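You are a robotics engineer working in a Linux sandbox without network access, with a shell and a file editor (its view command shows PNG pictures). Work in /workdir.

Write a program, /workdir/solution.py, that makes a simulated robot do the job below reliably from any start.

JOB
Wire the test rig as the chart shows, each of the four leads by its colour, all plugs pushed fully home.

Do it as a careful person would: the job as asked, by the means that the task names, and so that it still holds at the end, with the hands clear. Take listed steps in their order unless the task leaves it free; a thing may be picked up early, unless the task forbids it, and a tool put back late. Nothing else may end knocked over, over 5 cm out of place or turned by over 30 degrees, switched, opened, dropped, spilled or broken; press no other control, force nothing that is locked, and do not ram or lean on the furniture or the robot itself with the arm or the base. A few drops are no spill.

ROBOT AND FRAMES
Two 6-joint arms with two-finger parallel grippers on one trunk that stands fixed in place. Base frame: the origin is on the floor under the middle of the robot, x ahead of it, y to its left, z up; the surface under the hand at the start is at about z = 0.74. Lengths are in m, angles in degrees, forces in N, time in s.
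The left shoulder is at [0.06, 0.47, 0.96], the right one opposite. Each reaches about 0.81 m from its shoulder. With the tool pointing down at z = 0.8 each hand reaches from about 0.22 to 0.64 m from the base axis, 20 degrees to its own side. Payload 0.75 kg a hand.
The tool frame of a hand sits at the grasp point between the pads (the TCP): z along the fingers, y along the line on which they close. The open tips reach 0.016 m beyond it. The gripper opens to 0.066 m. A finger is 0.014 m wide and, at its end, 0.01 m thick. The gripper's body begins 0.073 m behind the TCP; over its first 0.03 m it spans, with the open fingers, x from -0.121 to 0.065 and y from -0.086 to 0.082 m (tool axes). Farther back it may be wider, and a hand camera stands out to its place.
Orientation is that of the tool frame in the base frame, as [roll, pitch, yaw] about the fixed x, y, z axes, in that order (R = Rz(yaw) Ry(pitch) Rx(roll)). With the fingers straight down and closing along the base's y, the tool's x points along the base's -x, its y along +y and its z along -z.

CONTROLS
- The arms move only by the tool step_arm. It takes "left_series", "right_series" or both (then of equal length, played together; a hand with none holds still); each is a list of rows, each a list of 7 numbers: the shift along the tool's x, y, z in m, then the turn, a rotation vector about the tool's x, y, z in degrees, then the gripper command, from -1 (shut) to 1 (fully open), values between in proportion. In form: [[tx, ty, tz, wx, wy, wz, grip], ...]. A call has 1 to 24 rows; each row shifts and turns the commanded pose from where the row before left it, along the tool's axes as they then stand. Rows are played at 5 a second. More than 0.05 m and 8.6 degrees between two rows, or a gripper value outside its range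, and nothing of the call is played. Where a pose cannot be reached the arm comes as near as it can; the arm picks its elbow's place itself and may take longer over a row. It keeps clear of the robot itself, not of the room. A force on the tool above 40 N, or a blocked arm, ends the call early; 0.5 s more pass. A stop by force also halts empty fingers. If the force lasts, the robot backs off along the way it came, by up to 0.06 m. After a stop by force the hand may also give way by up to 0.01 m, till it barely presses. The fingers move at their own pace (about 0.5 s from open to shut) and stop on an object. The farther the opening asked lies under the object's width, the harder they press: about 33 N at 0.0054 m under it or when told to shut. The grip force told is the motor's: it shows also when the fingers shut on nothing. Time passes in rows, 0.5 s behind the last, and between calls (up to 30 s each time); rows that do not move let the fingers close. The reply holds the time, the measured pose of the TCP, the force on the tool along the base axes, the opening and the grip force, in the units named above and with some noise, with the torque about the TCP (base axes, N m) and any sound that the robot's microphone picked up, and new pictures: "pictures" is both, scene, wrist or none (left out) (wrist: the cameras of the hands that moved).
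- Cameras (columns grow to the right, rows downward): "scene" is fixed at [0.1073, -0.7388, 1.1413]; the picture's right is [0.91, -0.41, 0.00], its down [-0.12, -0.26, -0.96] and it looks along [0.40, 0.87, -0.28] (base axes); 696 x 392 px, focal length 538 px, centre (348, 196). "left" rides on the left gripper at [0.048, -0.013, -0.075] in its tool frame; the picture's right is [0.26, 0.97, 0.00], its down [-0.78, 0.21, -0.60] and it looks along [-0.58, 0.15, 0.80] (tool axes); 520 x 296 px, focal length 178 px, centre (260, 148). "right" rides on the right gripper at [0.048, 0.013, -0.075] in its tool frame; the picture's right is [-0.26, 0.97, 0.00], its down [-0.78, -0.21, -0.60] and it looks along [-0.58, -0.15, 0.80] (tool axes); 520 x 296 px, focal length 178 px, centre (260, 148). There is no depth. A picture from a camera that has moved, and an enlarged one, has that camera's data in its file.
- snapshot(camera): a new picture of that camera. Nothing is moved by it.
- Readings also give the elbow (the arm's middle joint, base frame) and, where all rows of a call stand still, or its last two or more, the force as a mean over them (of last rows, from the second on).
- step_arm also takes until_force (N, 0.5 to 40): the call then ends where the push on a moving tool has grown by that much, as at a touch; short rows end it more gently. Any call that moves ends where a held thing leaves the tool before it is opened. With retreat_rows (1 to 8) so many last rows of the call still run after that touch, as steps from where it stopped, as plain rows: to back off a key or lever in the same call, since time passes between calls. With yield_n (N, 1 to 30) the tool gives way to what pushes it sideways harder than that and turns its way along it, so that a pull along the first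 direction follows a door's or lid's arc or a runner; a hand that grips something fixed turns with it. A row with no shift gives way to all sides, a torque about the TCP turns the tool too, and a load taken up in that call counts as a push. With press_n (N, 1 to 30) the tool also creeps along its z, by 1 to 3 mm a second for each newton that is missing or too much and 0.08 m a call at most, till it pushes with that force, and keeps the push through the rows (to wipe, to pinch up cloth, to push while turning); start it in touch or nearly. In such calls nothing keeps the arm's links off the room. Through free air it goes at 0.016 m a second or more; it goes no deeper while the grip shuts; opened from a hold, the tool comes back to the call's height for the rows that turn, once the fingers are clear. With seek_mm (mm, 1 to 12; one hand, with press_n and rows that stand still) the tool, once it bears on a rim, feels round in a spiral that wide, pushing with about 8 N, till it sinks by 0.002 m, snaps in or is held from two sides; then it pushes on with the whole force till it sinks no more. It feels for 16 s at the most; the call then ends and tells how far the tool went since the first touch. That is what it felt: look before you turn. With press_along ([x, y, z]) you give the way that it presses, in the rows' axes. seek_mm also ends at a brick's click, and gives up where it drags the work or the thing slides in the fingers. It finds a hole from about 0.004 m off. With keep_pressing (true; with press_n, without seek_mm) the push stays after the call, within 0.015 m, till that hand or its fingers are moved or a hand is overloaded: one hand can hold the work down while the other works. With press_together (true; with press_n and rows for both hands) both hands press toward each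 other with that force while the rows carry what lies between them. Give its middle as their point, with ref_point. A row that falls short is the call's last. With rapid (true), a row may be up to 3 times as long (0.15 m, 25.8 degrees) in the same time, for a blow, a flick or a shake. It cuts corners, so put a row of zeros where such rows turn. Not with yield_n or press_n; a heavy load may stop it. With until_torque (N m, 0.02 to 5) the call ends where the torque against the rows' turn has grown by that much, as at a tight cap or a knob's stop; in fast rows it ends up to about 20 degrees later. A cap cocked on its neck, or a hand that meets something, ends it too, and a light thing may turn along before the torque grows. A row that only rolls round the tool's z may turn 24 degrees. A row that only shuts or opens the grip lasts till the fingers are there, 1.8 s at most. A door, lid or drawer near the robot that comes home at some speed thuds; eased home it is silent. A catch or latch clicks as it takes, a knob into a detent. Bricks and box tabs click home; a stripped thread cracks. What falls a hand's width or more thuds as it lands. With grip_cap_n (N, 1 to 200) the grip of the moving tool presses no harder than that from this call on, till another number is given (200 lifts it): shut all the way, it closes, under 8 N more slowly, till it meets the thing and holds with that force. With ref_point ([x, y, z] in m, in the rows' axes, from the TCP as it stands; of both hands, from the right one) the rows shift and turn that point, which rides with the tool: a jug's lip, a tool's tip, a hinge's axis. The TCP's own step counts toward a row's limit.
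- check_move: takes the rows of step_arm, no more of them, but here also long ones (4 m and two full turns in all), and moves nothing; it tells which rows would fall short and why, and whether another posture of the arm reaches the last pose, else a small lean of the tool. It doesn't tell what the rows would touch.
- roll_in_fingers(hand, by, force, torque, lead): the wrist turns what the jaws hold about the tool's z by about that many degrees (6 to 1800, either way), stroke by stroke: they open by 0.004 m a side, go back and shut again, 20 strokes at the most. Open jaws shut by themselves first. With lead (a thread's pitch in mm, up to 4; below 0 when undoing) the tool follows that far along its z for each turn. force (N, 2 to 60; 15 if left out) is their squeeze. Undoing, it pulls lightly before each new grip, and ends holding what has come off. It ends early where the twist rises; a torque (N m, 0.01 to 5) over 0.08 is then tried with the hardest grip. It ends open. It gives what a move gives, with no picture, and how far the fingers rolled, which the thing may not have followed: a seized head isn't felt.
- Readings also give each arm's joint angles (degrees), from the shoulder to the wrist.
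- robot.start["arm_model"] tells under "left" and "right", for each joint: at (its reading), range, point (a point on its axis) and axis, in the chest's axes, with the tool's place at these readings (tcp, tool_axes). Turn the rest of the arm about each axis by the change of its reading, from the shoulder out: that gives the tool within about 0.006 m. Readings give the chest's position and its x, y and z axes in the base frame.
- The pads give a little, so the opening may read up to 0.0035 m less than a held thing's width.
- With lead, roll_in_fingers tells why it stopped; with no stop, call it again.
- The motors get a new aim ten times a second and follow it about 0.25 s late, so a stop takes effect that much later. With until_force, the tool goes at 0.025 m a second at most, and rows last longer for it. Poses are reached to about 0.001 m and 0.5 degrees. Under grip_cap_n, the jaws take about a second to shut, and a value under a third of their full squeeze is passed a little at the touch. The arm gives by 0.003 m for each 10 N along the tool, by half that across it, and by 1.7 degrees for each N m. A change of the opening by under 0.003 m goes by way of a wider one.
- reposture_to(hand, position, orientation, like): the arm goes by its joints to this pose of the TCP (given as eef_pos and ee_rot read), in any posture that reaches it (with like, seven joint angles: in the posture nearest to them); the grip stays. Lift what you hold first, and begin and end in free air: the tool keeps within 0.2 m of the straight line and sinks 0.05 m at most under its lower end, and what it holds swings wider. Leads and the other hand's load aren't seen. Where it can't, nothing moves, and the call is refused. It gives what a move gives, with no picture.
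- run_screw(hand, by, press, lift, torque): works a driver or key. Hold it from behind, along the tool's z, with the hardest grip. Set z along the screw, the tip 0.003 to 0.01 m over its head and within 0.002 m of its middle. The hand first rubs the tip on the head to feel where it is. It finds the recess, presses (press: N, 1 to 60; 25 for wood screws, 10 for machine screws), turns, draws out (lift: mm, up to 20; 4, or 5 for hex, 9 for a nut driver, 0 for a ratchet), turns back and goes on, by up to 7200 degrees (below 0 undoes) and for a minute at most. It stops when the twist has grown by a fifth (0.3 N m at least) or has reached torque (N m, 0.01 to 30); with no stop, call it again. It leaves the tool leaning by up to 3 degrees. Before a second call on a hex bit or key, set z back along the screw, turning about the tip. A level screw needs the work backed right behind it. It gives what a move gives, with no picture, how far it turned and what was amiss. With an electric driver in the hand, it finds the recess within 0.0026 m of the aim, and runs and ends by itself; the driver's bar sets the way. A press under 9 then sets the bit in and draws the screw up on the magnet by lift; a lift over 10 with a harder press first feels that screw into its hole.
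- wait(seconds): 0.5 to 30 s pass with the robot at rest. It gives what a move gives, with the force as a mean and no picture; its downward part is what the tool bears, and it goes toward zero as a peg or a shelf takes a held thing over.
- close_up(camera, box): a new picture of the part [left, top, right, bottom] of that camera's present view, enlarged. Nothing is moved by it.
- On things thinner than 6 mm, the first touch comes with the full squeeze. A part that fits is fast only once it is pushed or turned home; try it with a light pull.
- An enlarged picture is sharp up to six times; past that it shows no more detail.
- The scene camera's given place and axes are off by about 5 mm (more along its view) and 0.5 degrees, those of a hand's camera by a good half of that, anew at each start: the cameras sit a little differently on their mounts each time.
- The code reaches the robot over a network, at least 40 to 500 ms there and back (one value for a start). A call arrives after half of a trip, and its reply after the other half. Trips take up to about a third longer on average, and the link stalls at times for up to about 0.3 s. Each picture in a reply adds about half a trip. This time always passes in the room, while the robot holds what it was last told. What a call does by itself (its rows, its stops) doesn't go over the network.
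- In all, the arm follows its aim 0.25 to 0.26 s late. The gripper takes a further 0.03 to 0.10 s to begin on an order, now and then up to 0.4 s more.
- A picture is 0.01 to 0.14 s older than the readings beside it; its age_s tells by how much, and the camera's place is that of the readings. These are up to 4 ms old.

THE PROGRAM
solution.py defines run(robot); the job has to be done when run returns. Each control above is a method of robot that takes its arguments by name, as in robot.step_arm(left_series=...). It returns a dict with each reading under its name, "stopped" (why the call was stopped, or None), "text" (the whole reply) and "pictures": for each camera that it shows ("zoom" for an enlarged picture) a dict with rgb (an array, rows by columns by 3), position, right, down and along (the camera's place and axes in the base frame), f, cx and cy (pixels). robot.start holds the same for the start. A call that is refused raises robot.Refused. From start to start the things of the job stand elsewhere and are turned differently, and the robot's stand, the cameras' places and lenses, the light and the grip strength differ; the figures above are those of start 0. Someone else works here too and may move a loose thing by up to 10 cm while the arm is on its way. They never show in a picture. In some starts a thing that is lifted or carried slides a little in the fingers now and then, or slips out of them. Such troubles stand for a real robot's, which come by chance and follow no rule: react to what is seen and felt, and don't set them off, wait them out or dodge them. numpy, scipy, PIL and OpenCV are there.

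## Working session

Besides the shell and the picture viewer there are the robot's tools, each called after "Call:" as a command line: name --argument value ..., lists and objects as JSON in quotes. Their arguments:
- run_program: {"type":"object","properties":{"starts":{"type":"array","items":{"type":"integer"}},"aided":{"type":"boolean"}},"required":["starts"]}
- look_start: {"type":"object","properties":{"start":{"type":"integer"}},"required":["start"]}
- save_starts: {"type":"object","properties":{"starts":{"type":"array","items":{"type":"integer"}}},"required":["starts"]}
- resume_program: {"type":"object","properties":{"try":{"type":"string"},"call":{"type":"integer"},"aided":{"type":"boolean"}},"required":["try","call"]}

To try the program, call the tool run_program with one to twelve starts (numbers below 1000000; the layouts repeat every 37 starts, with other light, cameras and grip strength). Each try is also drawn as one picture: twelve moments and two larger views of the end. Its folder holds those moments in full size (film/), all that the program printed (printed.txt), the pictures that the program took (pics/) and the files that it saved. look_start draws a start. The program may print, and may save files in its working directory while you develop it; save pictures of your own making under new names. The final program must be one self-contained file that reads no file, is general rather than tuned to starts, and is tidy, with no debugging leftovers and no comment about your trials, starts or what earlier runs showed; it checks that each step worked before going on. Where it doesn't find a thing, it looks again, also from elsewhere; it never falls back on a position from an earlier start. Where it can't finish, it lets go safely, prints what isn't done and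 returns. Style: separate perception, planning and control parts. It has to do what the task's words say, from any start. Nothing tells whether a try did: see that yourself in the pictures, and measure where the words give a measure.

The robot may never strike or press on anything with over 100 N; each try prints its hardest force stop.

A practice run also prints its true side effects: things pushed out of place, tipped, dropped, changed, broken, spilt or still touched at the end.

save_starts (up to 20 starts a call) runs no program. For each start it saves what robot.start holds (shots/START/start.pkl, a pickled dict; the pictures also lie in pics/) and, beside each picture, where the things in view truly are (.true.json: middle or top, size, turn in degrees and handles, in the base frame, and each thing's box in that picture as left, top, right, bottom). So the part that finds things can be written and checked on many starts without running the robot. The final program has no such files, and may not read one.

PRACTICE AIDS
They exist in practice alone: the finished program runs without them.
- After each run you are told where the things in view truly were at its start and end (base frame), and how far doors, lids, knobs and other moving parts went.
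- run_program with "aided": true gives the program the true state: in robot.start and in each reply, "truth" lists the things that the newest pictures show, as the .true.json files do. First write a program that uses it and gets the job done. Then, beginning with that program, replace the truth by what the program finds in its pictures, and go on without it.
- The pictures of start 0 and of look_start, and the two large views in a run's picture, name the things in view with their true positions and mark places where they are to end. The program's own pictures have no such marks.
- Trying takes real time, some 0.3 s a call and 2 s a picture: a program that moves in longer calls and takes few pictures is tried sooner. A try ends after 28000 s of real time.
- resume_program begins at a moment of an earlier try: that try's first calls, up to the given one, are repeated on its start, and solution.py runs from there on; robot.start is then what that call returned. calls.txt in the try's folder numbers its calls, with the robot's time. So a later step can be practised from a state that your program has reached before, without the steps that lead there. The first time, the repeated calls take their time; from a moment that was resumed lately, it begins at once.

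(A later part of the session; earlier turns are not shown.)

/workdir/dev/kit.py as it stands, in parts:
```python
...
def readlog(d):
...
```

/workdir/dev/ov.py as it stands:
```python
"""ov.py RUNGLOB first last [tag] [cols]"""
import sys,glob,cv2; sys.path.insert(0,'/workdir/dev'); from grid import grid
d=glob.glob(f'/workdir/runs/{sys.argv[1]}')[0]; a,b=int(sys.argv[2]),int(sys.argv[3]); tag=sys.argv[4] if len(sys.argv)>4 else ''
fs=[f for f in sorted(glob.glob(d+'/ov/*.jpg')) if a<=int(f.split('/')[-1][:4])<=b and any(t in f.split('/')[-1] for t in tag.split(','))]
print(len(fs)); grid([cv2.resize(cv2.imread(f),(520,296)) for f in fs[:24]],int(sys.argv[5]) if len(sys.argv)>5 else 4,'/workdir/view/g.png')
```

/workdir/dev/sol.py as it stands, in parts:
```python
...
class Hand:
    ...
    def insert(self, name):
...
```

```bash
cd /workdir; grep -n "heard\|!!\|> insert\|glide_in\|fit_held" /tmp/t.txt | cut -c1-140 | sed -n 8,200p
```

```text
92:c64 = fit_held -> fit(-8.7,-0.1,14.2 y-179 p-13.9 r179) 1.00 82
103:c74 = fit_held -> fit(-8.5,-0.1,13.5 y-179 p-12.1 r180) 1.00 83
105:c75 !! push_home the plug does not go home
106:c75 !! insert the plug does not go home
109:c76    r 9 tip(-69.6,-270.9,32.5 y-0 p-0.5 r1) lead [-3.7 -4.  -9. ] F [0.4 0.4 2.1] o11.3, 'heard': 'pop'}
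157:c108 > insert right METER OUT
162:c111 = fit_held -> fit(-7.8,-0.1,17.1 y-180 p-18.0 r180) 1.00 102
164:c112 > glide_in right METER OUT [0. 0.]
173:c120 = fit_held -> fit(-8.0,-0.1,17.2 y-180 p-17.3 r180) 1.00 102
184:c130 = glide_in -> True
190:c135    r 1 tip(9.1,-165.4,40.1 y-0 p0.2 r-0) lead [ 9.3 -4.8 -4.8] F [-13.5  -7.6   4.8] o14.7, 'heard': 'snap'}
196:c140 = fit_held -> fit(-8.0,-0.2,17.1 y-180 p-17.3 r179) 1.00 102
230:c161 > insert right METER IN
235:c164 = fit_held -> fit(-8.5,-0.5,18.7 y-179 p-26.1 r180) 0.78 61
237:c165 > glide_in right METER IN [0. 0.]
245:c172 = fit_held -> fit(-7.9,-0.3,17.6 y-179 p-27.0 r179) 0.92 71
258:c184 = glide_in -> False
262:c187 = fit_held -> fit(-7.5,-0.1,16.5 y-179 p-26.1 r179) 0.99 76
264:c188 > glide_in right METER IN [0. 0.]
273:c196 = fit_held -> fit(-6.9,0.1,15.5 y-179 p-27.0 r179) 1.00 76
292:c214 = glide_in -> False
296:c217 = fit_held -> fit(-7.2,0.2,14.5 y-179 p-23.3 r179) 1.00 78
298:c218 > glide_in right METER IN [0. 1.]
308:c227 = fit_held -> fit(-7.1,0.2,14.3 y-179 p-23.5 r179) 1.00 78
324:c243    r 1 tip(2.3,-125.2,41.4 y1 p0.4 r0) lead [ 8.5 -9.9 -8.4] F [-10.3  -2.7  12.6] o11.1, 'heard': 'snap'}
326:c244 = glide_in -> True
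337:c253 = fit_held -> fit(-6.9,0.1,13.3 y-179 p-20.9 r179) 0.97 77
349:c264 = fit_held -> fit(-6.9,0.1,13.2 y-179 p-20.6 r179) 0.97 77
361:c275 = fit_held -> fit(-6.9,0.1,13.2 y-179 p-20.7 r179) 0.99 78
363:c276 !! push_home the plug does not go home
364:c276 !! insert the plug does not go home
367:c277    r 9 tip(-70.5,-125.5,33.3 y-0 p-0.6 r1) lead [-2.9 -0.4 -9.8] F [0.8 0.5 2.1] o11.2, 'heard': 'pop'}
416:c310 > insert right DC SUPPLY USB
421:c313 = fit_held -> fit(-3.7,-0.0,17.8 y-179 p-32.0 r180) 0.90 91
423:c314 > glide_in right DC SUPPLY USB [0. 0.]
432:c322 = fit_held -> fit(-3.5,0.0,17.5 y-179 p-31.5 r180) 0.98 99
445:c334 = glide_in -> False
449:c337 = fit_held -> fit(-3.8,0.0,17.4 y-179 p-29.6 r180) 0.97 98
451:c338 > glide_in right DC SUPPLY USB [0. 0.]
461:c347 = fit_held -> fit(-3.8,0.1,17.3 y-180 p-29.6 r180) 0.98 99
478:c363 = glide_in -> False
482:c366 = fit_held -> fit(-4.0,0.0,17.4 y-179 p-28.5 r180) 0.97 100
484:c367 > glide_in right DC SUPPLY USB [0. 1.]
494:c376 = fit_held -> fit(-3.9,0.1,17.1 y-179 p-28.6 r180) 0.97 99
506:c387 = glide_in -> True
510:c390    r 1 tip(7.9,-39.2,41.5 y1 p-0.2 r-0) lead [10.1 -4.  -2.9] F [-15.9 -14.8   4.2] o14.7, 'heard': 'snap'}
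514:c393 = fit_held -> fit(-3.9,0.1,17.1 y-180 p-28.4 r180) 0.96 99
522:c400 = fit_held -> fit(-3.8,0.0,17.0 y-179 p-28.4 r180) 0.95 98
530:c407 = fit_held -> fit(-3.8,0.1,17.1 y-179 p-28.4 r180) 0.94 97
532:c408 !! push_home the plug does not go home
533:c408 !! insert the plug does not go home
536:c409    r 9 tip(-68.4,-37.9,33.1 y-0 p-0.2 r0) lead [-2.5 -2.1 -9. ] F [ 0.  -0.8  2.3] o14.7, 'heard': 'pop'}
586:c443 > insert left DC SUPPLY -
591:c446 = fit_held -> fit(-6.9,0.3,16.7 y180 p-25.0 r178) 0.71 63
593:c447 > glide_in left DC SUPPLY - [0. 0.]
602:c455 = fit_held -> fit(-7.2,0.2,15.8 y180 p-23.1 r178) 0.73 65
610:c462 = glide_in -> True
621:c472    l 1 tip(14.7,3.0,40.0 y0 p0.2 r0) lead [ 9.4  1.7 -3.6] F [-16.7  13.4   7.8] o8.4, 'heard': 'snap'}
625:c475 = fit_held -> fit(-8.6,0.5,16.6 y180 p-19.7 r178) 0.65 60
658:c495 > insert left BOOT JIG -
663:c498 = fit_held -> fit(-8.2,0.1,18.7 y180 p-27.1 r180) 0.65 57
665:c499 > glide_in left BOOT JIG - [0. 0.]
674:c507 = fit_held -> fit(-8.2,0.2,18.6 y180 p-27.2 r180) 0.61 54
683:c515 = glide_in -> True
692:c523    l 1 tip(14.6,125.3,39.0 y0 p0.5 r0) lead [ 6.6 -0.2 -2. ] F [-15.    8.5   6.5] o8.6, 'heard': 'snap'}
696:c526 = fit_held -> fit(-10.4,0.5,16.2 y179 p-18.3 r180) 0.61 55
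743:c552 > insert right PHONE PORT
748:c555 = fit_held -> fit(-7.9,-0.2,18.1 y-179 p-25.9 r180) 1.00 79
750:c556 > glide_in right PHONE PORT [0. 0.]
757:c562 = fit_held -> fit(-7.6,-0.2,17.6 y-179 p-26.2 r180) 1.00 78
771:c575 = glide_in -> True
773:c576    r 1 tip(6.0,-274.6,40.6 y-0 p0.1 r0) lead [ 4.  -6.8 -9. ] F [-13.9  -4.7  11.4] o11.0, 'heard': 'snap'}
778:c580 = fit_held -> fit(-7.6,-0.0,16.6 y-179 p-24.2 r179) 1.00 79
811:c600 > insert right METER IN
816:c603 = fit_held -> fit(-8.0,-0.4,18.2 y-179 p-23.9 r180) 0.83 67
818:c604 > glide_in right METER IN [0. 0.]
828:c613 = fit_held -> fit(-7.4,-0.3,17.2 y-179 p-24.9 r180) 0.91 72
840:c624 = glide_in -> False
844:c627 = fit_held -> fit(-6.7,-0.0,15.4 y-179 p-23.1 r179) 1.00 80
846:c628 > glide_in right METER IN [0. 0.]
856:c637 = fit_held -> fit(-6.2,0.1,14.6 y-179 p-24.1 r179) 1.00 80
881:c662    r 1 tip(4.0,-125.2,41.9 y0 p-0.3 r0) lead [12.  -3.3  2.8] F [-12.1  -7.2   1. ] o11.1, 'heard': 'snap'}
882:c662 = glide_in -> True
891:c669 = fit_held -> fit(-6.1,0.2,14.0 y-179 p-22.0 r179) 1.00 81
903:c680 = fit_held -> fit(-6.1,0.1,13.9 y-179 p-22.0 r179) 0.96 77
916:c692 = fit_held -> fit(-6.1,0.1,13.9 y-178 p-22.0 r179) 0.95 77
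918:c693 !! push_home the plug does not go home
919:c693 !! insert the plug does not go home
922:c694    r 9 tip(-70.4,-124.7,31.7 y-0 p-0.5 r1) lead [-3.  -1.2 -8.3] F [0.4 0.5 2.2] o11.1, 'heard': 'pop'}
971:c727 > insert right DC SUPPLY USB
976:c730 = fit_held -> fit(-7.2,-0.1,18.4 y180 p-21.8 r180) 0.83 86
978:c731 > glide_in right DC SUPPLY USB [0. 0.]
988:c740 = fit_held -> fit(-7.2,-0.2,18.1 y-180 p-21.2 r179) 0.93 96
1002:c753 = glide_in -> False
1006:c756 = fit_held -> fit(-7.2,-0.2,17.6 y-179 p-19.5 r179) 0.99 102
1008:c757 > glide_in right DC SUPPLY USB [0. 0.]
1018:c766 = fit_held -> fit(-7.2,-0.2,17.6 y-179 p-19.6 r178) 0.98 101
1038:c785 = glide_in -> True
1045:c791    r 1 tip(8.2,-39.1,39.4 y-1 p0.6 r-1) lead [17.1 -8.9 -0.8] F [-16.4 -13.2   3. ] o14.8, 'heard': 'snap'}
1050:c795 = fit_held -> fit(-7.2,-0.1,16.4 y-179 p-16.7 r178) 0.94 99
1083:c815 > insert left DC SUPPLY +
1088:c818 = fit_held -> fit(-9.7,0.3,16.7 y179 p-23.2 r179) 0.98 84
1090:c819 > glide_in left DC SUPPLY + [0. 0.]
1100:c828 = fit_held -> fit(-9.4,0.2,16.2 y179 p-23.7 r179) 1.00 85
1111:c838 = glide_in -> True
1119:c845    l 1 tip(14.9,43.6,40.4 y0 p0.4 r-0) lead [ 5.1  0.2 -3.5] F [-15.7  12.4   8.4] o8.3, 'heard': 'snap'}
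1123:c848 = fit_held -> fit(-9.0,0.1,15.5 y179 p-23.4 r179) 0.98 83
1159:c871 > insert left BOOT JIG +
1164:c874 = fit_held -> fit(-9.8,0.2,17.4 y179 p-21.5 r180) 0.78 69
1166:c875 > glide_in left BOOT JIG + [0. 0.]
1175:c883 = fit_held -> fit(-9.6,0.2,17.2 y179 p-21.8 r179) 0.90 79
1183:c890 = glide_in -> True
1191:c897    l 1 tip(12.6,164.9,39.0 y1 p0.7 r0) lead [ 6.2  0.5 -3.1] F [-16.2   9.2   8.1] o8.3, 'heard': 'snap'}
1196:c901 = fit_held -> fit(-9.2,0.1,16.2 y179 p-20.9 r179) 0.80 71
1233:c925 > insert right METER IN
1238:c928 = fit_held -> fit(-8.4,-0.5,17.8 y-179 p-23.0 r179) 0.86 69
1240:c929 > glide_in right METER IN [0. 0.]
1249:c937 = fit_held -> fit(-7.6,-0.3,16.6 y-179 p-24.3 r179) 0.91 73
1261:c948 = glide_in -> False
1265:c951 = fit_held -> fit(-6.9,-0.0,15.5 y-179 p-25.7 r179) 0.99 78
1267:c952 > glide_in right METER IN [0. 0.]
1276:c960 = fit_held -> fit(-6.5,0.2,14.9 y-179 p-26.3 r179) 1.00 78
1300:c984    r 1 tip(3.0,-125.7,40.5 y0 p-0.3 r0) lead [16.2 -2.1  6.3] F [-12.9  -7.8  -2.1] o11.2, 'heard': 'snap'}
1301:c984 = glide_in -> True
1310:c991 = fit_held -> fit(-6.7,0.2,14.1 y-179 p-22.9 r179) 1.00 79
1311:c992    r 3 tip(-18.2,-121.1,37.1 y-1 p-1.2 r-1) lead [21.8 -4.7  3.9] F [ 0.2  3.  -0.2] o11.2, 'heard': 'pop'}
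1334:c1014 = fit_held -> fit(-6.6,0.2,14.0 y-179 p-23.1 r179) 1.00 79
1358:c1037 = fit_held -> fit(-6.7,0.1,14.1 y-179 p-22.9 r179) 1.00 79
1360:c1038 !! push_home the plug does not go home
1361:c1038 !! insert the plug does not go home
1412:c1071 > insert right METER IN
1417:c1074 = fit_held -> fit(-7.2,-0.4,21.5 y-179 p-24.4 r180) 0.69 57
1419:c1075 > glide_in right METER IN [0. 0.]
1437:c1092 = fit_held -> fit(-6.7,-0.3,20.5 y-179 p-25.0 r179) 0.81 67
1449:c1103 = glide_in -> False
1453:c1106 = fit_held -> fit(-6.9,-0.1,18.9 y-179 p-21.6 r179) 0.82 68
1455:c1107 > glide_in right METER IN [0. 0.]
1473:c1124 = fit_held -> fit(-6.1,0.2,17.6 y-179 p-22.9 r179) 0.99 82
1492:c1142 = glide_in -> False
1496:c1145 = fit_held -> fit(-6.2,0.2,16.6 y-179 p-20.5 r179) 0.95 81
1498:c1146 > glide_in right METER IN [0. 1.]
1518:c1165 = fit_held -> fit(-5.9,0.2,16.2 y-179 p-21.0 r179) 0.93 78
1531:c1178    r 1 tip(3.0,-125.2,41.6 y0 p0.0 r0) lead [ 32.3 -10.7  -8.7] F [-10.7  -5.    6.2] o11.3, 'heard': 'snap'}
1533:c1179 = glide_in -> True
1542:c1186 = fit_held -> fit(-5.0,0.2,14.2 y-179 p-17.5 r179) 0.95 84
1543:c1187    r 5 tip(-16.8,-119.8,39.8 y-1 p-0.8 r-2) lead [20.9 -6.   1. ] F [ 1.5  1.8 -1.2] o11.4, 'heard': 'pop'}
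1563:c1206 = fit_held -> fit(-4.9,0.2,14.0 y-179 p-17.3 r179) 0.93 82
1587:c1229 = fit_held -> fit(-5.0,0.3,13.9 y-179 p-16.5 r179) 0.90 78
1589:c1230 !! push_home the plug does not go home
1590:c1230 !! insert the plug does not go home
1644:c1266 > insert right METER IN
1649:c1269 = fit_held -> fit(-5.9,-0.3,18.0 y-180 p-26.8 r180) 0.66 55
1651:c1270 > glide_in right METER IN [0. 0.]
1668:c1286 = fit_held -> fit(-2.4,-0.0,15.0 y-179 p-26.4 r179) 0.99 85
1689:c1306 = glide_in -> False
1693:c1309 = fit_held -> fit(-1.7,0.2,13.6 y-179 p-27.0 r179) 0.93 80
1695:c1310 > glide_in right METER IN [0. 0.]
1712:c1326 = fit_held -> fit(-1.4,0.4,13.0 y-179 p-27.6 r179) 1.00 86
1732:c1345 = glide_in -> False
1736:c1348 = fit_held -> fit(-1.8,0.3,11.5 y-179 p-19.1 r179) 0.97 86
1738:c1349 > glide_in right METER IN [0. 1.]
1756:c1366 = fit_held -> fit(-1.9,0.3,11.6 y-179 p-18.8 r179) 1.00 89
1771:c1380 = glide_in -> False
1775:c1383 = fit_held -> fit(-2.2,0.3,11.3 y-179 p-15.5 r179) 0.88 79
1777:c1384 > glide_in right METER IN [ 0. -1.]
1795:c1401 = fit_held -> fit(-2.1,0.2,11.6 y-179 p-16.4 r179) 1.00 90
1811:c1416 = glide_in -> False
1815:c1419 = fit_held -> fit(-2.3,0.2,11.4 y-179 p-15.5 r179) 0.89 80
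1817:c1420 > glide_in right METER IN [1. 0.]
1834:c1436 = fit_held -> fit(-2.1,0.2,11.6 y-179 p-16.4 r179) 1.00 90
1846:c1447 = glide_in -> False
1850:c1450 = fit_held -> fit(-2.4,0.2,10.1 y-179 p-7.2 r179) 0.85 80
1852:c1451 > glide_in right METER IN [-1.  0.]
1869:c1467 = fit_held -> fit(-2.4,0.1,10.9 y-179 p-8.6 r179) 1.00 94
1886:c1483 = glide_in -> False
1888:c1484 !! insert the plug does not enter
```

```bash
cd /workdir; python dev/ov.py '014*' 160 345 fit_held 3; sed -n 230,326p /tmp/t.txt | cut -c1-130
```

```text
12
c161 > insert right METER IN
c161 > carry_to right (-28.5,-126.0,40.0 y0 p-0.0 r0)
c162    r 14 tip(-22.3,-125.2,43.9 y-0 p-0.2 r0) lead [ 0.4 -0.7 -3.8] F [-3.1 -3.1  2. ] o11.1
c163    r 1 tip(-21.5,-125.5,44.0 y-0 p-0.2 r0) lead [-0.4 -0.5 -3.9] F [-2.4 -2.1  1.2] o11.2
c163    loc 0.93 205 [-0.  -0.3 -0.5 -0.   0.4  0.2]
c164 = fit_held -> fit(-8.5,-0.5,18.7 y-179 p-26.1 r180) 0.78 61
c165    r 1 tip(-19.0,-124.8,45.7 y-0 p-0.1 r0) lead [-2.8 -1.3 -5.7] F [1.2 1.1 1. ] o11.2
c165 > glide_in right METER IN [0. 0.]
c166    r 1 tip(-14.1,-124.7,43.8 y0 p-0.4 r0) lead [ 0.2  0.3 -4.9] F [-4.6 -2.9  1.8] o11.2
c167    r 1 tip(-12.1,-125.6,41.8 y0 p-0.3 r0) lead [-0.1 -1.  -6.5] F [-3.8 -4.8  0.9] o11.2
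c168    r 1 tip(-10.1,-125.5,39.6 y-0 p-0.0 r0) lead [ 0.8 -1.5 -5.9] F [-3.4 -4.8  2.3] o11.2
c169    r 1 tip(-6.4,-125.4,39.9 y-0 p0.1 r-0) lead [ 0.1 -2.1 -5.9] F [-3.4 -5.1  0.4] o11.2
c170    r 1 tip(-5.4,-125.3,39.5 y0 p0.0 r-0) lead [ 1.1 -1.2 -5.3] F [-3.9 -4.2  1.3] o11.2
c171    r 1 tip(-4.8,-124.9,40.2 y0 p-0.1 r-0) lead [ 0.5 -1.6 -5.9] F [-3.  -3.4  1.7] o11.2
c171    loc 0.87 248 [ 0.2  0.1 -0.   0.1  0.1  0. ]
c172 = fit_held -> fit(-7.9,-0.3,17.6 y-179 p-27.0 r179) 0.92 71
c173    r 1 tip(-4.7,-127.4,38.2 y0 p0.5 r-0) lead [-1.4 -4.6 -8.2] F [-0.1  0.8  2. ] o11.2
c174    r 1 tip(-2.9,-127.0,38.3 y0 p-0.2 r0) lead [ 1.4  0.8 -2.2] F [-1.8 -2.2  1.6] o11.2
c175    r 1 tip(-2.8,-126.0,40.1 y-0 p0.2 r-0) lead [ 0.6 -0.8 -3.3] F [-4.6 -5.9  1.5] o11.2
c176    r 1 tip(-1.4,-124.2,40.8 y0 p-0.1 r0) lead [ 1.9 -1.2 -3.4] F [ 0.7 -0.4  1.9] o11.2
c177    r 1 tip(-0.7,-123.5,40.3 y0 p-0.3 r0) lead [ 2.3 -3.2 -3.4] F [-3.   0.   1.8] o11.2
c178    r 1 tip(-1.5,-126.2,39.7 y0 p0.2 r-0) lead [ 2.4 -3.7 -3.8] F [-2.5 -2.1  2.4] o11.2
c179    r 1 tip(-0.2,-126.2,39.6 y-0 p0.2 r0) lead [ 3.  -2.2 -3.4] F [-3.8 -2.3  3.6] o11.2
c180    r 1 tip(-0.0,-126.2,39.8 y-0 p0.2 r0) lead [ 5.2 -2.3 -2.8] F [-5.7 -4.1  0.9] o11.2
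c181    r 1 tip(-0.0,-126.1,39.8 y0 p0.2 r0) lead [ 6.6 -2.3 -2.7] F [-6.7 -4.2  1.9] o11.2
c182    r 1 tip(0.8,-125.3,40.0 y0 p0.0 r-0) lead [ 7.3 -2.9 -2.7] F [-11.1  -8.8   2.7] o11.2
c183    r 1 tip(1.6,-125.9,39.9 y0 p0.1 r-0) lead [ 8.  -2.8 -2.6] F [-12.9  -9.1   4.5] o11.2
c184    r 1 tip(1.6,-126.0,39.9 y0 p0.1 r-0) lead [ 9.5 -2.9 -2.6] F [-13.2  -9.1   4.6] o11.2
c184 = glide_in -> False
c185    r 4 tip(-21.6,-129.4,27.6 y-0 p0.6 r-1) lead [-0.5  3.1 12.1] F [ 3.9  5.4 -3.6] o11.2
c186    r 1 tip(-22.4,-130.5,26.6 y-0 p0.7 r-1) lead [ 0.2  4.1 13. ] F [ 3.3  5.1 -3.3] o11.2
c186    loc 0.90 149 [ 0.3  0.2  0.7  0.1 -0.   0. ]
c187 = fit_held -> fit(-7.5,-0.1,16.5 y-179 p-26.1 r179) 0.99 76
c188    r 1 tip(-25.1,-129.7,27.4 y-0 p0.7 r-1) lead [ 3.   3.4 12.2] F [ 0.4  1.1 -3.1] o11.2
c188 > glide_in right METER IN [0. 0.]
c189    r 1 tip(-22.3,-127.1,36.5 y0 p0.3 r-0) lead [ 4.8  6.4 17.8] F [ 1.1  1.4 -2.1] o11.2
c190    r 1 tip(-19.8,-125.7,39.6 y0 p-0.0 r-0) lead [ 5.1  4.9 17.5] F [ 0.   1.  -3.7] o11.2
c191    r 1 tip(-15.2,-123.4,42.3 y0 p-0.3 r1) lead [ 3.6  3.9 15.5] F [ 2.1  3.  -2.9] o11.2
c192    r 1 tip(-11.8,-125.5,45.0 y-0 p-0.4 r0) lead [ 0.4 -1.4 -4.1] F [-4.3 -4.7  1.1] o11.2
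c193    r 1 tip(-10.3,-127.3,41.7 y-0 p-0.2 r-0) lead [ 2.  -0.2 -4.9] F [-3.5 -5.2  1.4] o11.2
c194    r 1 tip(-5.4,-124.5,41.2 y0 p-0.2 r0) lead [ 0.4 -0.4 -5.5] F [-3.4 -4.6  2.5] o11.2
c195    r 1 tip(-5.0,-123.9,41.7 y0 p-0.2 r0) lead [ 0.1 -0.9 -6. ] F [-3.3 -4.3  2.5] o11.2
c195    loc 0.87 255 [-0.   0.1 -0.5  0.   0.1  0. ]
c196 = fit_held -> fit(-6.9,0.1,15.5 y-179 p-27.0 r179) 1.00 76
c197    r 1 tip(-4.5,-126.9,39.5 y-0 p0.0 r0) lead [-2.5 -4.3 -9.3] F [0.7 0.7 2.6] o11.2
c198    r 1 tip(-2.6,-125.6,40.6 y0 p-0.1 r-0) lead [ 0.  -1.7 -5.6] F [-4.5 -3.9  2.5] o11.2
c199    r 1 tip(-2.0,-124.7,40.6 y0 p-0.1 r0) lead [ 0.4 -1.1 -6.3] F [-3.8 -5.4  5.6] o11.1
c200    r 1 tip(-1.6,-124.9,40.7 y-0 p0.1 r0) lead [ 0.1 -3.5 -7.1] F [-4.  -1.   5.8] o11.1
c201    r 1 tip(-1.6,-124.9,41.1 y0 p0.1 r0) lead [ 1.6 -4.6 -7.5] F [-5.4 -3.5  2.7] o11.1
c202    r 1 tip(-2.4,-124.9,40.2 y-0 p0.1 r0) lead [ 2.9 -5.5 -7.5] F [-4.7 -2.   2.5] o11.1
c203    r 1 tip(-2.2,-125.0,40.6 y0 p0.1 r-0) lead [ 3.1 -6.1 -8. ] F [-6.4 -3.   2.5] o11.1
c204    r 1 tip(-1.8,-124.6,41.2 y0 p0.1 r-0) lead [ 2.  -7.  -9.4] F [-4.  -1.8  6. ] o11.1
c205    r 1 tip(-1.3,-125.5,39.4 y0 p-0.2 r0) lead [ -0.  -10.4 -12.4] F [ 0.3  4.9 11.1] o11.1
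c206    r 1 tip(-1.8,-124.6,40.0 y0 p0.4 r0) lead [ 3.9 -8.3 -8.7] F [-6.5 -3.2  4.4] o11.1
c207    r 1 tip(-0.9,-125.5,40.0 y-1 p0.2 r0) lead [ 4.6 -8.9 -8.3] F [-7.4 -1.1  4. ] o11.1
c208    r 1 tip(-0.2,-125.9,39.9 y0 p0.0 r-0) lead [ 5.4 -8.8 -8.2] F [-6.7 -2.3  4.1] o11.1
c209    r 1 tip(-0.8,-125.9,39.5 y-0 p0.2 r-0) lead [ 7.  -7.2 -8.2] F [-9.6 -3.7  6.5] o11.1
c210    r 1 tip(0.8,-126.2,39.5 y-0 p0.0 r0) lead [ 7.8 -7.4 -7.3] F [-10.5  -3.8   5.9] o11.1
c211    r 1 tip(0.9,-125.7,39.5 y0 p-0.0 r-0) lead [ 9.1 -7.7 -6.9] F [-11.4  -4.8   6.6] o11.1
c212    r 1 tip(0.9,-125.7,39.5 y0 p-0.0 r-0) lead [ 9.7 -7.7 -7.1] F [-12.8  -5.    8.8] o11.1
c213    r 1 tip(1.0,-125.1,40.0 y0 p0.0 r-0) lead [11.  -8.5 -7.1] F [-13.8  -5.5   8.3] o11.1
c214    r 1 tip(1.3,-125.8,39.7 y-0 p0.1 r0) lead [11.4 -8.6 -6.9] F [-13.1  -4.9   8.1] o11.1
c214 = glide_in -> False
c215    r 4 tip(-19.8,-127.3,31.2 y-0 p0.4 r-1) lead [-2.2  1.1  8.6] F [ 3.4  3.3 -2.8] o11.1
c216    r 1 tip(-21.7,-128.6,29.7 y-0 p0.6 r-1) lead [-0.4  2.4 10.1] F [ 3.3  4.5 -2.6] o11.1
c216    loc 0.90 161 [ 0.4 -0.   0.6  0.1  0.1 -0. ]
c217 = fit_held -> fit(-7.2,0.2,14.5 y-179 p-23.3 r179) 1.00 78
c218    r 1 tip(-25.1,-129.0,30.5 y0 p0.3 r-1) lead [3.  2.9 9.3] F [-1.9 -1.6 -1.3] o11.1
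c218 > glide_in right METER IN [0. 1.]
c219    r 1 tip(-23.4,-128.5,34.5 y-0 p0.4 r-1) lead [ 5.   5.5 18.4] F [-0.6  0.4 -3.2] o11.1
c220    r 1 tip(-21.1,-125.4,40.2 y0 p0.4 r0) lead [ 6.   5.9 18.4] F [ 0.5  1.2 -3.4] o11.1
c221    r 1 tip(-17.2,-124.5,43.2 y1 p-0.4 r0) lead [ 5.7  4.2 16.7] F [ 0.5  0.7 -3.4] o11.1
c222    r 1 tip(-13.4,-125.0,46.1 y-0 p-0.3 r1) lead [ 1.  -1.3 -3.6] F [-3.5 -4.7  0.3] o11.1
c223    r 1 tip(-11.6,-127.2,43.1 y-0 p-0.1 r0) lead [ 2.2  0.  -4.7] F [-3.6 -4.4  1.8] o11.1
c224    r 1 tip(-7.5,-125.3,41.7 y0 p-0.3 r-0) lead [ 1.1 -0.8 -5. ] F [-3.1 -4.8  1.2] o11.1
c225    r 1 tip(-5.6,-125.9,40.4 y0 p-0.3 r-0) lead [ 0.7 -0.7 -4.2] F [-4.  -4.2  1.3] o11.1
c226    r 1 tip(-4.5,-126.1,40.9 y0 p-0.3 r-0) lead [-0.3 -0.6 -4.7] F [-2.8 -3.8  1.3] o11.1
c226    loc 0.88 241 [-0.3  0.1 -0.5 -0.   0.1 -0. ]
c227 = fit_held -> fit(-7.1,0.2,14.3 y-179 p-23.5 r179) 1.00 78
c228    r 1 tip(-4.7,-126.1,40.6 y-0 p0.0 r0) lead [ 0.8 -0.6 -4.4] F [-2.5 -3.8  2. ] o11.1
c229    r 1 tip(-4.5,-125.3,40.9 y-0 p0.1 r0) lead [ 2.  -1.3 -4.4] F [-4.5 -5.2  1.4] o11.1
c230    r 1 tip(-3.2,-124.8,41.4 y0 p0.1 r-0) lead [ 3.2 -2.6 -4.4] F [-7.1 -5.9  1.3] o11.1
c231    r 1 tip(-2.9,-125.4,41.1 y0 p0.2 r-0) lead [ 2.5 -2.6 -4.8] F [-3.4 -1.8  3.6] o11.1
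c232    r 1 tip(-2.9,-125.2,41.5 y-0 p0.3 r0) lead [ 5.  -3.7 -5. ] F [-6.1 -4.3  2.7] o11.1
c233    r 1 tip(-1.7,-125.1,41.6 y-0 p-0.0 r0) lead [ 5.7 -3.1 -5.3] F [-7.  -4.3  3.2] o11.1
c234    r 1 tip(-1.4,-124.6,41.8 y0 p-0.1 r0) lead [ 6.  -4.1 -5.9] F [-7.7 -4.2  3.8] o11.1
c235    r 1 tip(-1.3,-124.9,40.9 y0 p-0.1 r-0) lead [ 6.8 -4.8 -5.6] F [-9.6 -3.9  5.5] o11.1
c236    r 1 tip(-0.7,-125.3,40.9 y-0 p-0.1 r0) lead [ 7.  -5.4 -5.5] F [-9.6 -4.1  5.7] o11.1
c237    r 1 tip(-0.5,-125.1,41.3 y0 p-0.1 r0) lead [ 6.8 -7.1 -6.5] F [-9.6 -5.1  5.9] o11.1
c238    r 1 tip(-0.5,-125.1,41.3 y0 p-0.1 r0) lead [ 7.3 -7.8 -6.7] F [-8.7 -2.   7. ] o11.1
c239    r 1 tip(-0.3,-125.3,41.6 y0 p0.5 r-0) lead [ 7.7 -8.3 -7.4] F [-9.4 -3.5  4.4] o11.1
c240    r 1 tip(0.4,-125.2,41.4 y-1 p0.3 r0) lead [ 9.9 -8.2 -7.1] F [-11.5  -3.7   6.7] o11.1
c241    r 1 tip(0.9,-125.2,41.7 y0 p0.2 r-0) lead [ 9.  -8.4 -8. ] F [-12.3  -6.    9. ] o11.1
c242    r 1 tip(0.8,-124.7,41.6 y0 p0.2 r0) lead [ 9.6 -9.5 -8.3] F [-12.6  -4.6  10.4] o11.1
c243    r 1 tip(2.3,-125.2,41.4 y1 p0.4 r0) lead [ 8.5 -9.9 -8.4] F [-10.3  -2.7  12.6] o11.1, 'heard': 'snap'}
c244    r 1 tip(3.4,-125.5,41.9 y0 p0.3 r0) lead [  9.3 -12.   -9. ] F [-9.9 -1.1  4.5] o11.1
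c244 = glide_in -> True
```

View /workdir/view/g.png

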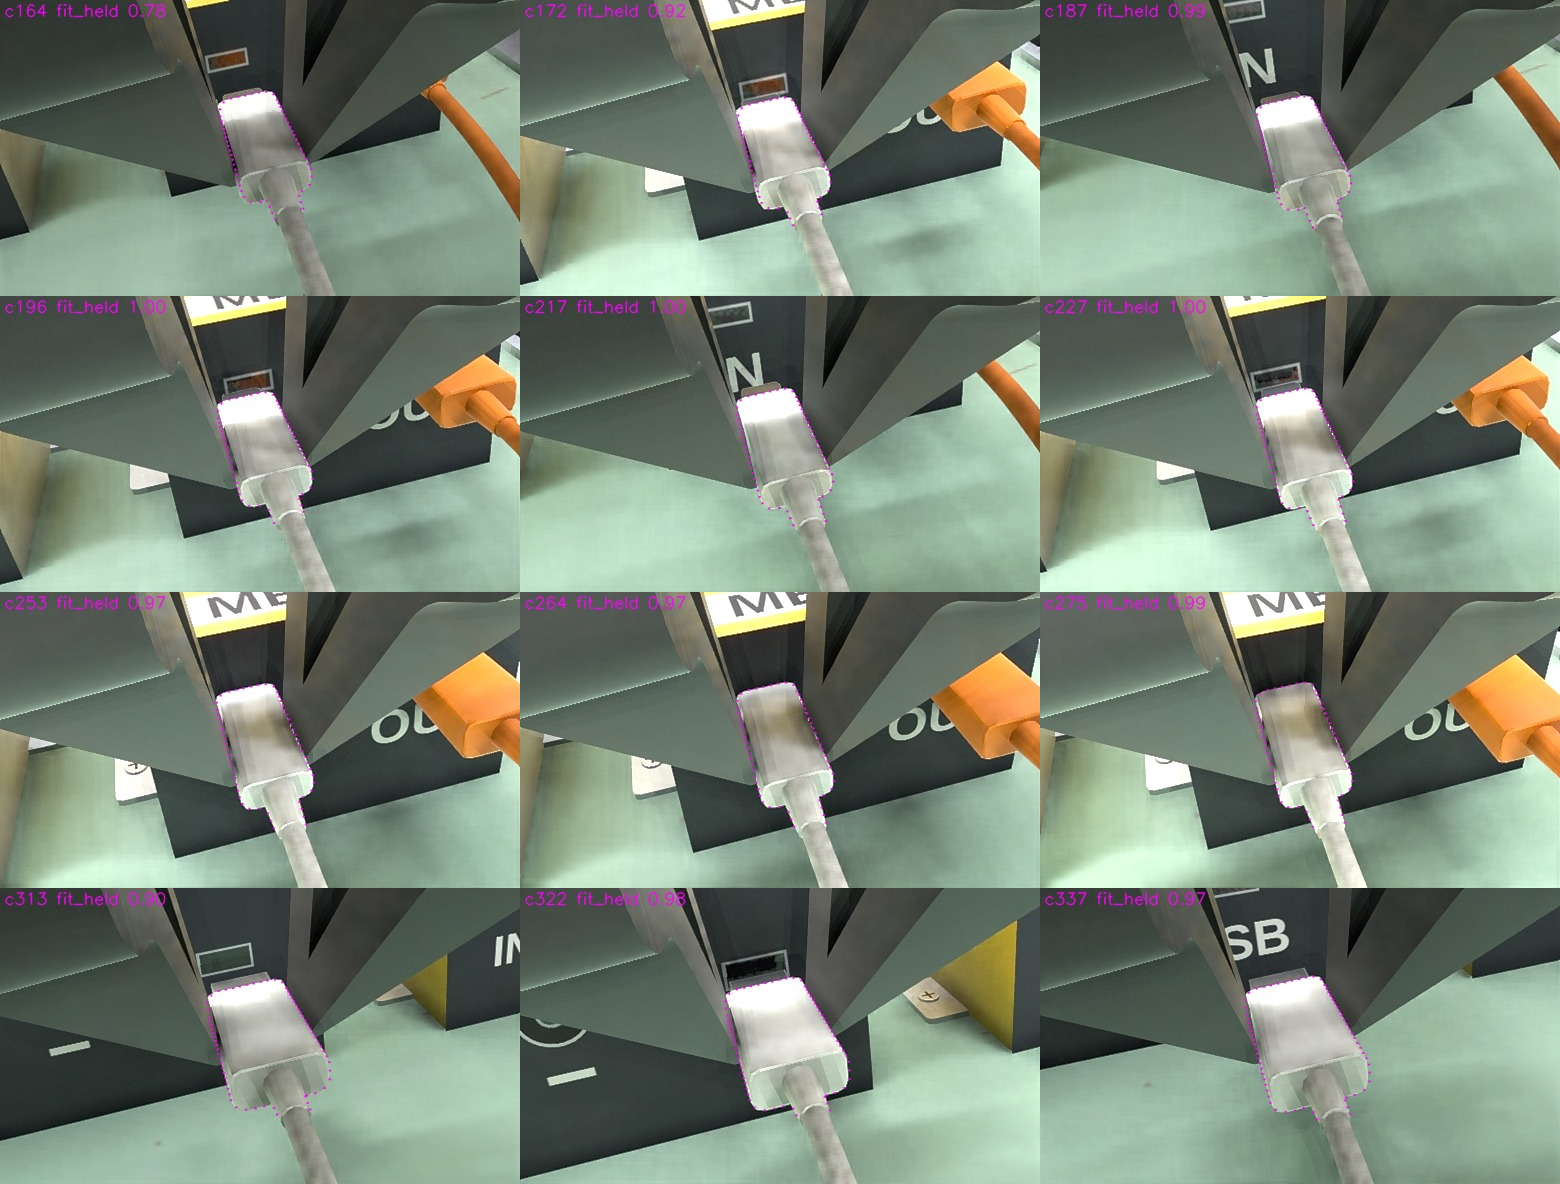

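```bash
cd /workdir; sed -E 's/ \{"(left|right) joints allow[^]]*\]\}?//' runs/014_start0/trace.txt > /tmp/t.txt; sed -n 1276,1316p /tmp/t.txt | cut -c1-150; cat dev/kit.py; python - <<'E'
import sys; sys.path.insert(0,'/workdir/dev')
import kit
L=kit.readlog('/workdir/runs/014_start0/log.pkl') if True else None
print(type(L),len(L))
E
```

```text
c960 = fit_held -> fit(-6.5,0.2,14.9 y-179 p-26.3 r179) 1.00 78
c961    r 1 tip(-3.3,-126.6,41.6 y0 p0.0 r-0) lead [ 1.3 -1.5 -6.2] F [-4.9 -4.6  0.4] o11.3 q4 -31 q5 46
c962    r 1 tip(-2.8,-125.1,41.7 y0 p0.0 r0) lead [ 1.6 -1.  -7.4] F [-3.6 -4.6  1.7] o11.3 q4 -31 q5 46
c963    r 1 tip(-2.1,-124.6,41.5 y-0 p-0.1 r0) lead [ 1.4 -2.1 -8.6] F [-5.5 -4.6  4.6] o11.3 q4 -31 q5 46
c964    r 1 tip(-2.1,-124.6,41.6 y0 p-0.1 r0) lead [ 2.  -3.2 -9.8] F [-7.4 -7.6  6. ] o11.3 q4 -31 q5 46
c965    r 1 tip(-1.8,-124.9,41.5 y0 p-0.1 r-0) lead [  2.3  -4.  -11. ] F [-8.5 -6.8  7.4] o11.3 q4 -31 q5 46
c966    r 1 tip(-1.6,-124.7,42.0 y0 p-0.2 r-0) lead [  1.6  -4.8 -13.1] F [-5.9 -5.1  8.7] o11.3 q4 -31 q5 46
c967    r 1 tip(-2.1,-125.4,39.2 y-0 p0.4 r0) lead [  2.7  -5.2 -11.9] F [-6.3 -5.   7.4] o11.3 q4 -30 q5 46
c968    r 1 tip(-2.6,-124.3,37.9 y-0 p-0.0 r0) lead [ 5.1 -6.9 -9.5] F [-4.6  1.1  3.8] o11.3 q4 -31 q5 45
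c969    r 1 tip(-2.4,-125.1,36.2 y0 p0.3 r-1) lead [ 8.6 -4.5 -1.9] F [-10.3  -5.1   0.8] o11.3 q4 -31 q5 46
c970    r 1 tip(-2.2,-124.9,36.4 y0 p0.0 r-1) lead [ 9.9 -4.8 12.2] F [-1.8  7.1 -1.7] o11.3 q4 -31 q5 46
c971    r 1 tip(-2.9,-126.7,34.6 y0 p0.3 r-0) lead [10.  -3.7 16.3] F [-0.4  7.8 -1.9] o11.3 q4 -31 q5 46
c972    r 1 tip(-2.9,-128.9,36.0 y-0 p0.5 r-0) lead [10.  -2.6 18.9] F [ 0.3  7.4 -4.2] o11.3 q4 -31 q5 46
c973    r 1 tip(-2.3,-128.5,38.2 y-0 p0.2 r-0) lead [11.9  5.1 25.2] F [-4.3 -1.2 -5.3] o11.3 q4 -31 q5 46
c974    r 1 tip(-1.6,-125.9,41.0 y-0 p-0.3 r-0) lead [12.   5.9 24.4] F [-5.8 -2.4 -7.4] o11.3 q4 -32 q5 46
c975    r 1 tip(-0.6,-125.6,40.4 y0 p0.0 r0) lead [12.6  3.8 23.9] F [-5.6 -1.6 -2.9] o11.2 q4 -31 q5 45
c976    r 1 tip(-1.0,-125.4,40.1 y0 p0.2 r0) lead [13.6  3.3 24.1] F [-5.9 -0.9 -5.1] o11.2 q4 -31 q5 45
c977    r 1 tip(-0.8,-126.0,39.9 y0 p0.3 r0) lead [14.4  3.3 24.3] F [-6.5 -1.3 -7.1] o11.2 q4 -30 q5 45
c978    r 1 tip(-1.1,-125.5,39.7 y0 p0.4 r0) lead [15.9  2.8 24.6] F [-6.7  0.  -6.8] o11.2 q4 -30 q5 45
c979    r 1 tip(-0.1,-125.6,40.7 y0 p0.3 r1) lead [16.2  2.1 24.4] F [-7.1 -0.4 -8.7] o11.2 q4 -30 q5 45
c980    r 1 tip(-0.6,-125.4,40.3 y0 p0.3 r0) lead [15.3 -3.   8.4] F [-10.   -3.6  -6. ] o11.2 q4 -30 q5 45
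c981    r 1 tip(0.2,-125.7,40.9 y0 p0.2 r0) lead [16.  -3.2  7.6] F [-12.2  -4.4  -6.4] o11.2 q4 -30 q5 46
c982    r 1 tip(0.5,-125.8,40.8 y0 p-0.2 r-0) lead [16.2 -3.4  7. ] F [-12.6  -5.1  -4. ] o11.2 q4 -31 q5 46
c983    r 1 tip(2.2,-125.7,40.4 y0 p-0.2 r-0) lead [15.6 -1.8  6.6] F [-13.3  -5.8   3. ] o11.2 q4 -31 q5 46
c984    r 1 tip(3.0,-125.7,40.5 y0 p-0.3 r0) lead [16.2 -2.1  6.3] F [-12.9  -7.8  -2.1] o11.2 q4 -31 q5 46, 'heard': 'snap'}
c984 = glide_in -> True
c984 > push_home right METER IN
c985    r 1 tip(3.8,-125.6,40.7 y0 p-0.2 r0) lead [17.5 -2.2  6.1] F [-17.9 -11.2  -1.7] o11.2 q4 -31 q5 46
c986    r 1 tip(3.8,-125.7,40.2 y-0 p0.1 r-0) lead [19.5 -2.2  6.4] F [-20.7 -13.3   0.3] o11.2 q4 -31 q5 46
c987    r 1 tip(4.0,-124.9,41.0 y-0 p0.1 r-0) lead [21.3 -3.   5.6] F [-24.3 -16.2   3.8] o11.2 q4 -30 q5 47
c988    r 1 tip(4.6,-125.3,40.5 y-0 p0.4 r-0) lead [22.8 -2.7  6. ] F [-26.9 -17.3   5.3] o11.2 q4 -30 q5 47
c989    r 1 tip(4.8,-124.7,41.1 y-0 p0.5 r-0) lead [24.6 -3.3  5.4] F [-31.7 -20.7   7.1] o11.2 q4 -30 q5 47
c990    r 1 tip(4.3,-125.3,40.0 y-0 p0.7 r-0) lead [25.1 -2.8  6.5] F [-32.  -21.1   7.9] o11.2 q4 -30 q5 47
c990    loc 0.76 227 [-0.4 -0.1  0.4  0.1 -0.1  0. ]
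c991 = fit_held -> fit(-6.7,0.2,14.1 y-179 p-22.9 r179) 1.00 79
c992    r 3 tip(-18.2,-121.1,37.1 y-1 p-1.2 r-1) lead [21.8 -4.7  3.9] F [ 0.2  3.  -0.2] o11.2 q4 -28 q5 49, 'heard': 'pop'}
c993    r 1 tip(-19.2,-122.4,35.9 y-1 p-1.0 r-2) lead [24.8 -3.4  5. ] F [1.3 0.2 0.2] o11.2 q4 -28 q5 49
c994    r 1 tip(-19.3,-122.5,36.2 y-1 p-1.0 r-2) lead [26.9 -3.3  4.6] F [-3.3 -3.5  0.3] o11.2 q4 -28 q5 49
c995    r 1 tip(-16.4,-121.5,38.7 y-1 p-1.1 r-2) lead [26.1 -4.3  2.3] F [-4.  -4.9  1.6] o11.2 q4 -28 q5 50
c996    r 1 tip(-15.0,-122.8,38.7 y-1 p-1.1 r-2) lead [26.7 -3.   2.3] F [-3.7 -4.9  1.4] o11.2 q4 -28 q5 50
c997    r 1 tip(-11.8,-121.0,42.0 y-1 p-1.3 r-1) lead [25.6 -4.6 -1. ] F [-4.1 -5.3  1.9] o11.2 q4 -28 q5 50
import numpy as np, pickle, os, time, cv2
from scipy.spatial.transform import Rotation as Rot
np.set_printoptions(precision=4,suppress=True,linewidth=170)
def rv(v): return Rot.from_rotvec(v).as_matrix()
def logR(R): return Rot.from_matrix(R).as_rotvec()
def T(R,p):
    M=np.eye(4); M[:3,:3]=R; M[:3,3]=p; return M
def inv(M): return T(M[:3,:3].T,-M[:3,:3].T@M[:3,3])
def pose(r,h): return T(Rot.from_euler('xyz',r[h+'_ee_rot'],degrees=True).as_matrix(),r[h+'_eef_pos'])
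DOWN=np.diag([-1.,1,-1])
def ori(yaw,pitch,roll=0):
    return Rot.from_euler('z',yaw,degrees=True).as_matrix()@Rot.from_euler('x',roll,degrees=True).as_matrix()@Rot.from_euler('y',-pitch,degrees=True).as_matrix()@DOWN
def campose(p): return T(np.array([p['right'],p['down'],p['along']]).T,p['position'])
class Log:
    def __init__(s,robot):
        s.r=robot; s.start=robot.start; s.Refused=robot.Refused; s.f=open('log.pkl','wb'); s.n=0
        s._w('start',{},robot.start)
    def _w(s,n,k,r):
        r=dict(r); r['pictures']={c:{**p,'rgb':None,'png':cv2.imencode('.png',np.ascontiguousarray(p['rgb']))[1].tobytes()} for c,p in (r.get('pictures') or {}).items()}
        pickle.dump((n,k,r),s.f); s.f.flush()
    def __getattr__(s,n):
        def f(**k):
            r=getattr(s.r,n)(**k); s.n+=1; s._w(n,k,r); return r
        return f
def readlog(d):
    out=[]
    with open(d+'/log.pkl','rb') as f:
        while True:
            try: n,k,r=pickle.load(f)
            except EOFError: break
            for p in r['pictures'].values(): p['rgb']=cv2.imdecode(np.frombuffer(p.pop('png'),np.uint8),1)
            out.append((n,k,r))
    return out
class Kin:
    def __init__(s,start,h):
        m=start['arm_model'][h]; i=[0,1,3,4,5,6]
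        s.at=np.radians(np.array(m['at'])[i]); s.rng=np.radians(np.array(m['range'])[i])
        s.pt=np.array(m['point'])[i]+[0,0,0.96]; s.ax=np.array(m['axis'])[i]; s.ax/=np.linalg.norm(s.ax,axis=1)[:,None]
        s.T0=T(Rot.from_matrix(np.array(m['tool_axes']).T).as_matrix(),np.array(m['tcp'])+[0,0,0.96])
    def fk(s,q):
        M=np.eye(4); ax=[];pt=[]
        for j in range(6):
            ax.append(M[:3,:3]@s.ax[j]); pt.append(M[:3,:3]@s.pt[j]+M[:3,3])
            R=rv(s.ax[j]*(q[j]-s.at[j])); M=M@T(R,s.pt[j]-R@s.pt[j])
        M=M@s.T0; ax=np.array(ax); pt=np.array(pt)
        return M,np.vstack([np.cross(ax,M[:3,3]-pt).T,ax.T])
    def ik(s,M,q):
        q=np.array(q,float)
        for _ in range(40):
            F,J=s.fk(q); e=np.r_[M[:3,3]-F[:3,3],logR(M[:3,:3]@F[:3,:3].T)]
            if np.abs(e).max()<1e-6: break
            d=np.linalg.solve(J.T@J+1e-5*np.eye(6),J.T@e); q+=d/max(1,np.abs(d).max()/0.3)
        return q,np.abs(e).max()
def joints(r,h): return np.radians(np.array(r[h+'_joint angles'])[[0,1,3,4,5,6]])
class Bot:
    def __init__(s,robot):
        s.r=Log(robot); s.last=robot.start; s.cmd={h:pose(robot.start,h) for h in('left','right')}; s.g={'left':1,'right':1}
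    def rows(s,h,M,step=0.025,ang=6,g=None):
        M0=s.cmd[h]; g=s.g[h] if g is None else g
        w=logR(M0[:3,:3].T@M[:3,:3]); d=M[:3,3]-M0[:3,3]
        n=int(max(np.linalg.norm(d)/step,np.degrees(np.linalg.norm(w))/ang))+1
        rows=[];Rc=M0[:3,:3]
        for i in range(n):
            rows.append([float(x) for x in (*(Rc.T@d/n),*np.degrees(w/n),g)]); Rc=Rc@rv(w/n)
        return rows
    def go(s,h,M,g=None,hold=1,step=0.025,ang=6,**k):
        if g is not None: s.g[h]=g
        rows=s.rows(h,M,step,ang)+[[0,0,0,0,0,0,s.g[h]]]*hold
        k.setdefault('pictures','none')
        for i in range(0,len(rows),24):
            kk=dict(k)
            if i+24<len(rows): kk['pictures']='none'
            r=s.r.step_arm(**{h+'_series':rows[i:i+24]},**kk)
            if r['stopped']: print('STOP',r['stopped']); break
        s.cmd[h]=M.copy(); s.last=r; return r
    def err(s,h,M):
        P=pose(s.last,h); return np.r_[(M[:3,3]-P[:3,3])*1000,np.degrees(logR(M[:3,:3]@P[:3,:3].T))]
    def zoom(s,cam,c,k):
        W,H=(696,392) if cam=='scene' else (520,296)
        w,h=W/k/2,H/k/2; x=min(max(c[0],w),W-w); y=min(max(c[1],h),H-h)
        return s.r.close_up(camera=cam,box=[round(x-w),round(y-h),round(x+w),round(y+h)])['pictures']['zoom']
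def proj(p,X,C=None):
    C=campose(p) if C is None else C
    Y=(np.asarray(X)-C[:3,3])@C[:3,:3]; return Y[...,:2]/Y[...,2:]*p['f']+[p['cx'],p['cy']]
def angle_about(ax,a,b):
    a=a-ax*(a@ax); b=b-ax*(b@ax); return np.arctan2(ax@np.cross(a,b),a@b)
def aik(k,M):
    S=k.pt[1]; E0=k.pt[2]; W0=k.pt[4]; ax=k.ax
    W=M[:3,3]+M[:3,:3]@(k.T0[:3,:3].T@(W0-k.T0[:3,3]))
    l1=np.linalg.norm(E0-S); l2=np.linalg.norm(W0-E0); d=np.zeros(6)
    c=((W-S)@(W-S)-l1*l1-l2*l2)/(2*l1*l2)
    if abs(c)>1: return None
    d[0]=angle_about(ax[0],W0-S,W-S); R=rv(ax[0]*d[0])
    d[2]=np.arccos(c)-angle_about(ax[2],E0-S,W0-E0)
    d[1]=angle_about(ax[1],E0-S+rv(ax[2]*d[2])@(W0-E0),R.T@(W-S))
    R=(R@rv(ax[1]*d[1])@rv(ax[2]*d[2])).T@M[:3,:3]@k.T0[:3,:3].T
    z0=k.T0[:3,2]; z=R@z0; f=(W0-E0)/l2
    d[3]=angle_about(ax[3],z0,z); d[4]=np.arccos(z@f)-np.arccos(z0@f)
    R=(rv(ax[3]*d[3])@rv(ax[4]*d[4])).T@R
    d[5]=angle_about(ax[5],ax[4],R@ax[4])
    return (k.at+d+np.pi)%(2*np.pi)-np.pi
class Replay:
    """serves the first n calls from an earlier log, then the live robot"""
    def __init__(s,robot,run,n,quiet=False):
        import glob
        s.log=readlog(glob.glob(f'/workdir/runs/{run}*')[0]); s.r=robot; s.start=s.log[0][2]; s.i=0; s.N=n; s.Refused=getattr(robot,'Refused',RuntimeError); s.quiet=quiet
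    def __getattr__(s,n):
        def f(**k):
            s.i+=1
            if s.i>s.N:
                if s.r is None: raise SystemExit
                return getattr(s.r,n)(**k)
            ln,lk,r=s.log[s.i]
            same=ln==n and set(lk)==set(k) and all(np.shape(lk[a])==np.shape(k[a]) and (np.allclose(lk[a],k[a],atol=2e-4) if not isinstance(k[a],str) else lk[a]==k[a]) for a in k)
            if not same and not s.quiet: print('REPLAY differs',s.i,ln,n); s.quiet=True
            return r
        return fTraceback (most recent call last):
  File "<stdin>", line 3, in <module>
  File "/workdir/dev/kit.py", line 27, in readlog
    with open(d+'/log.pkl','rb') as f:
         ~~~~^^^^^^^^^^^^^^^^^^^
NotADirectoryError: [Errno 20] Not a directory: '/workdir/runs/014_start0/log.pkl/log.pkl'
```

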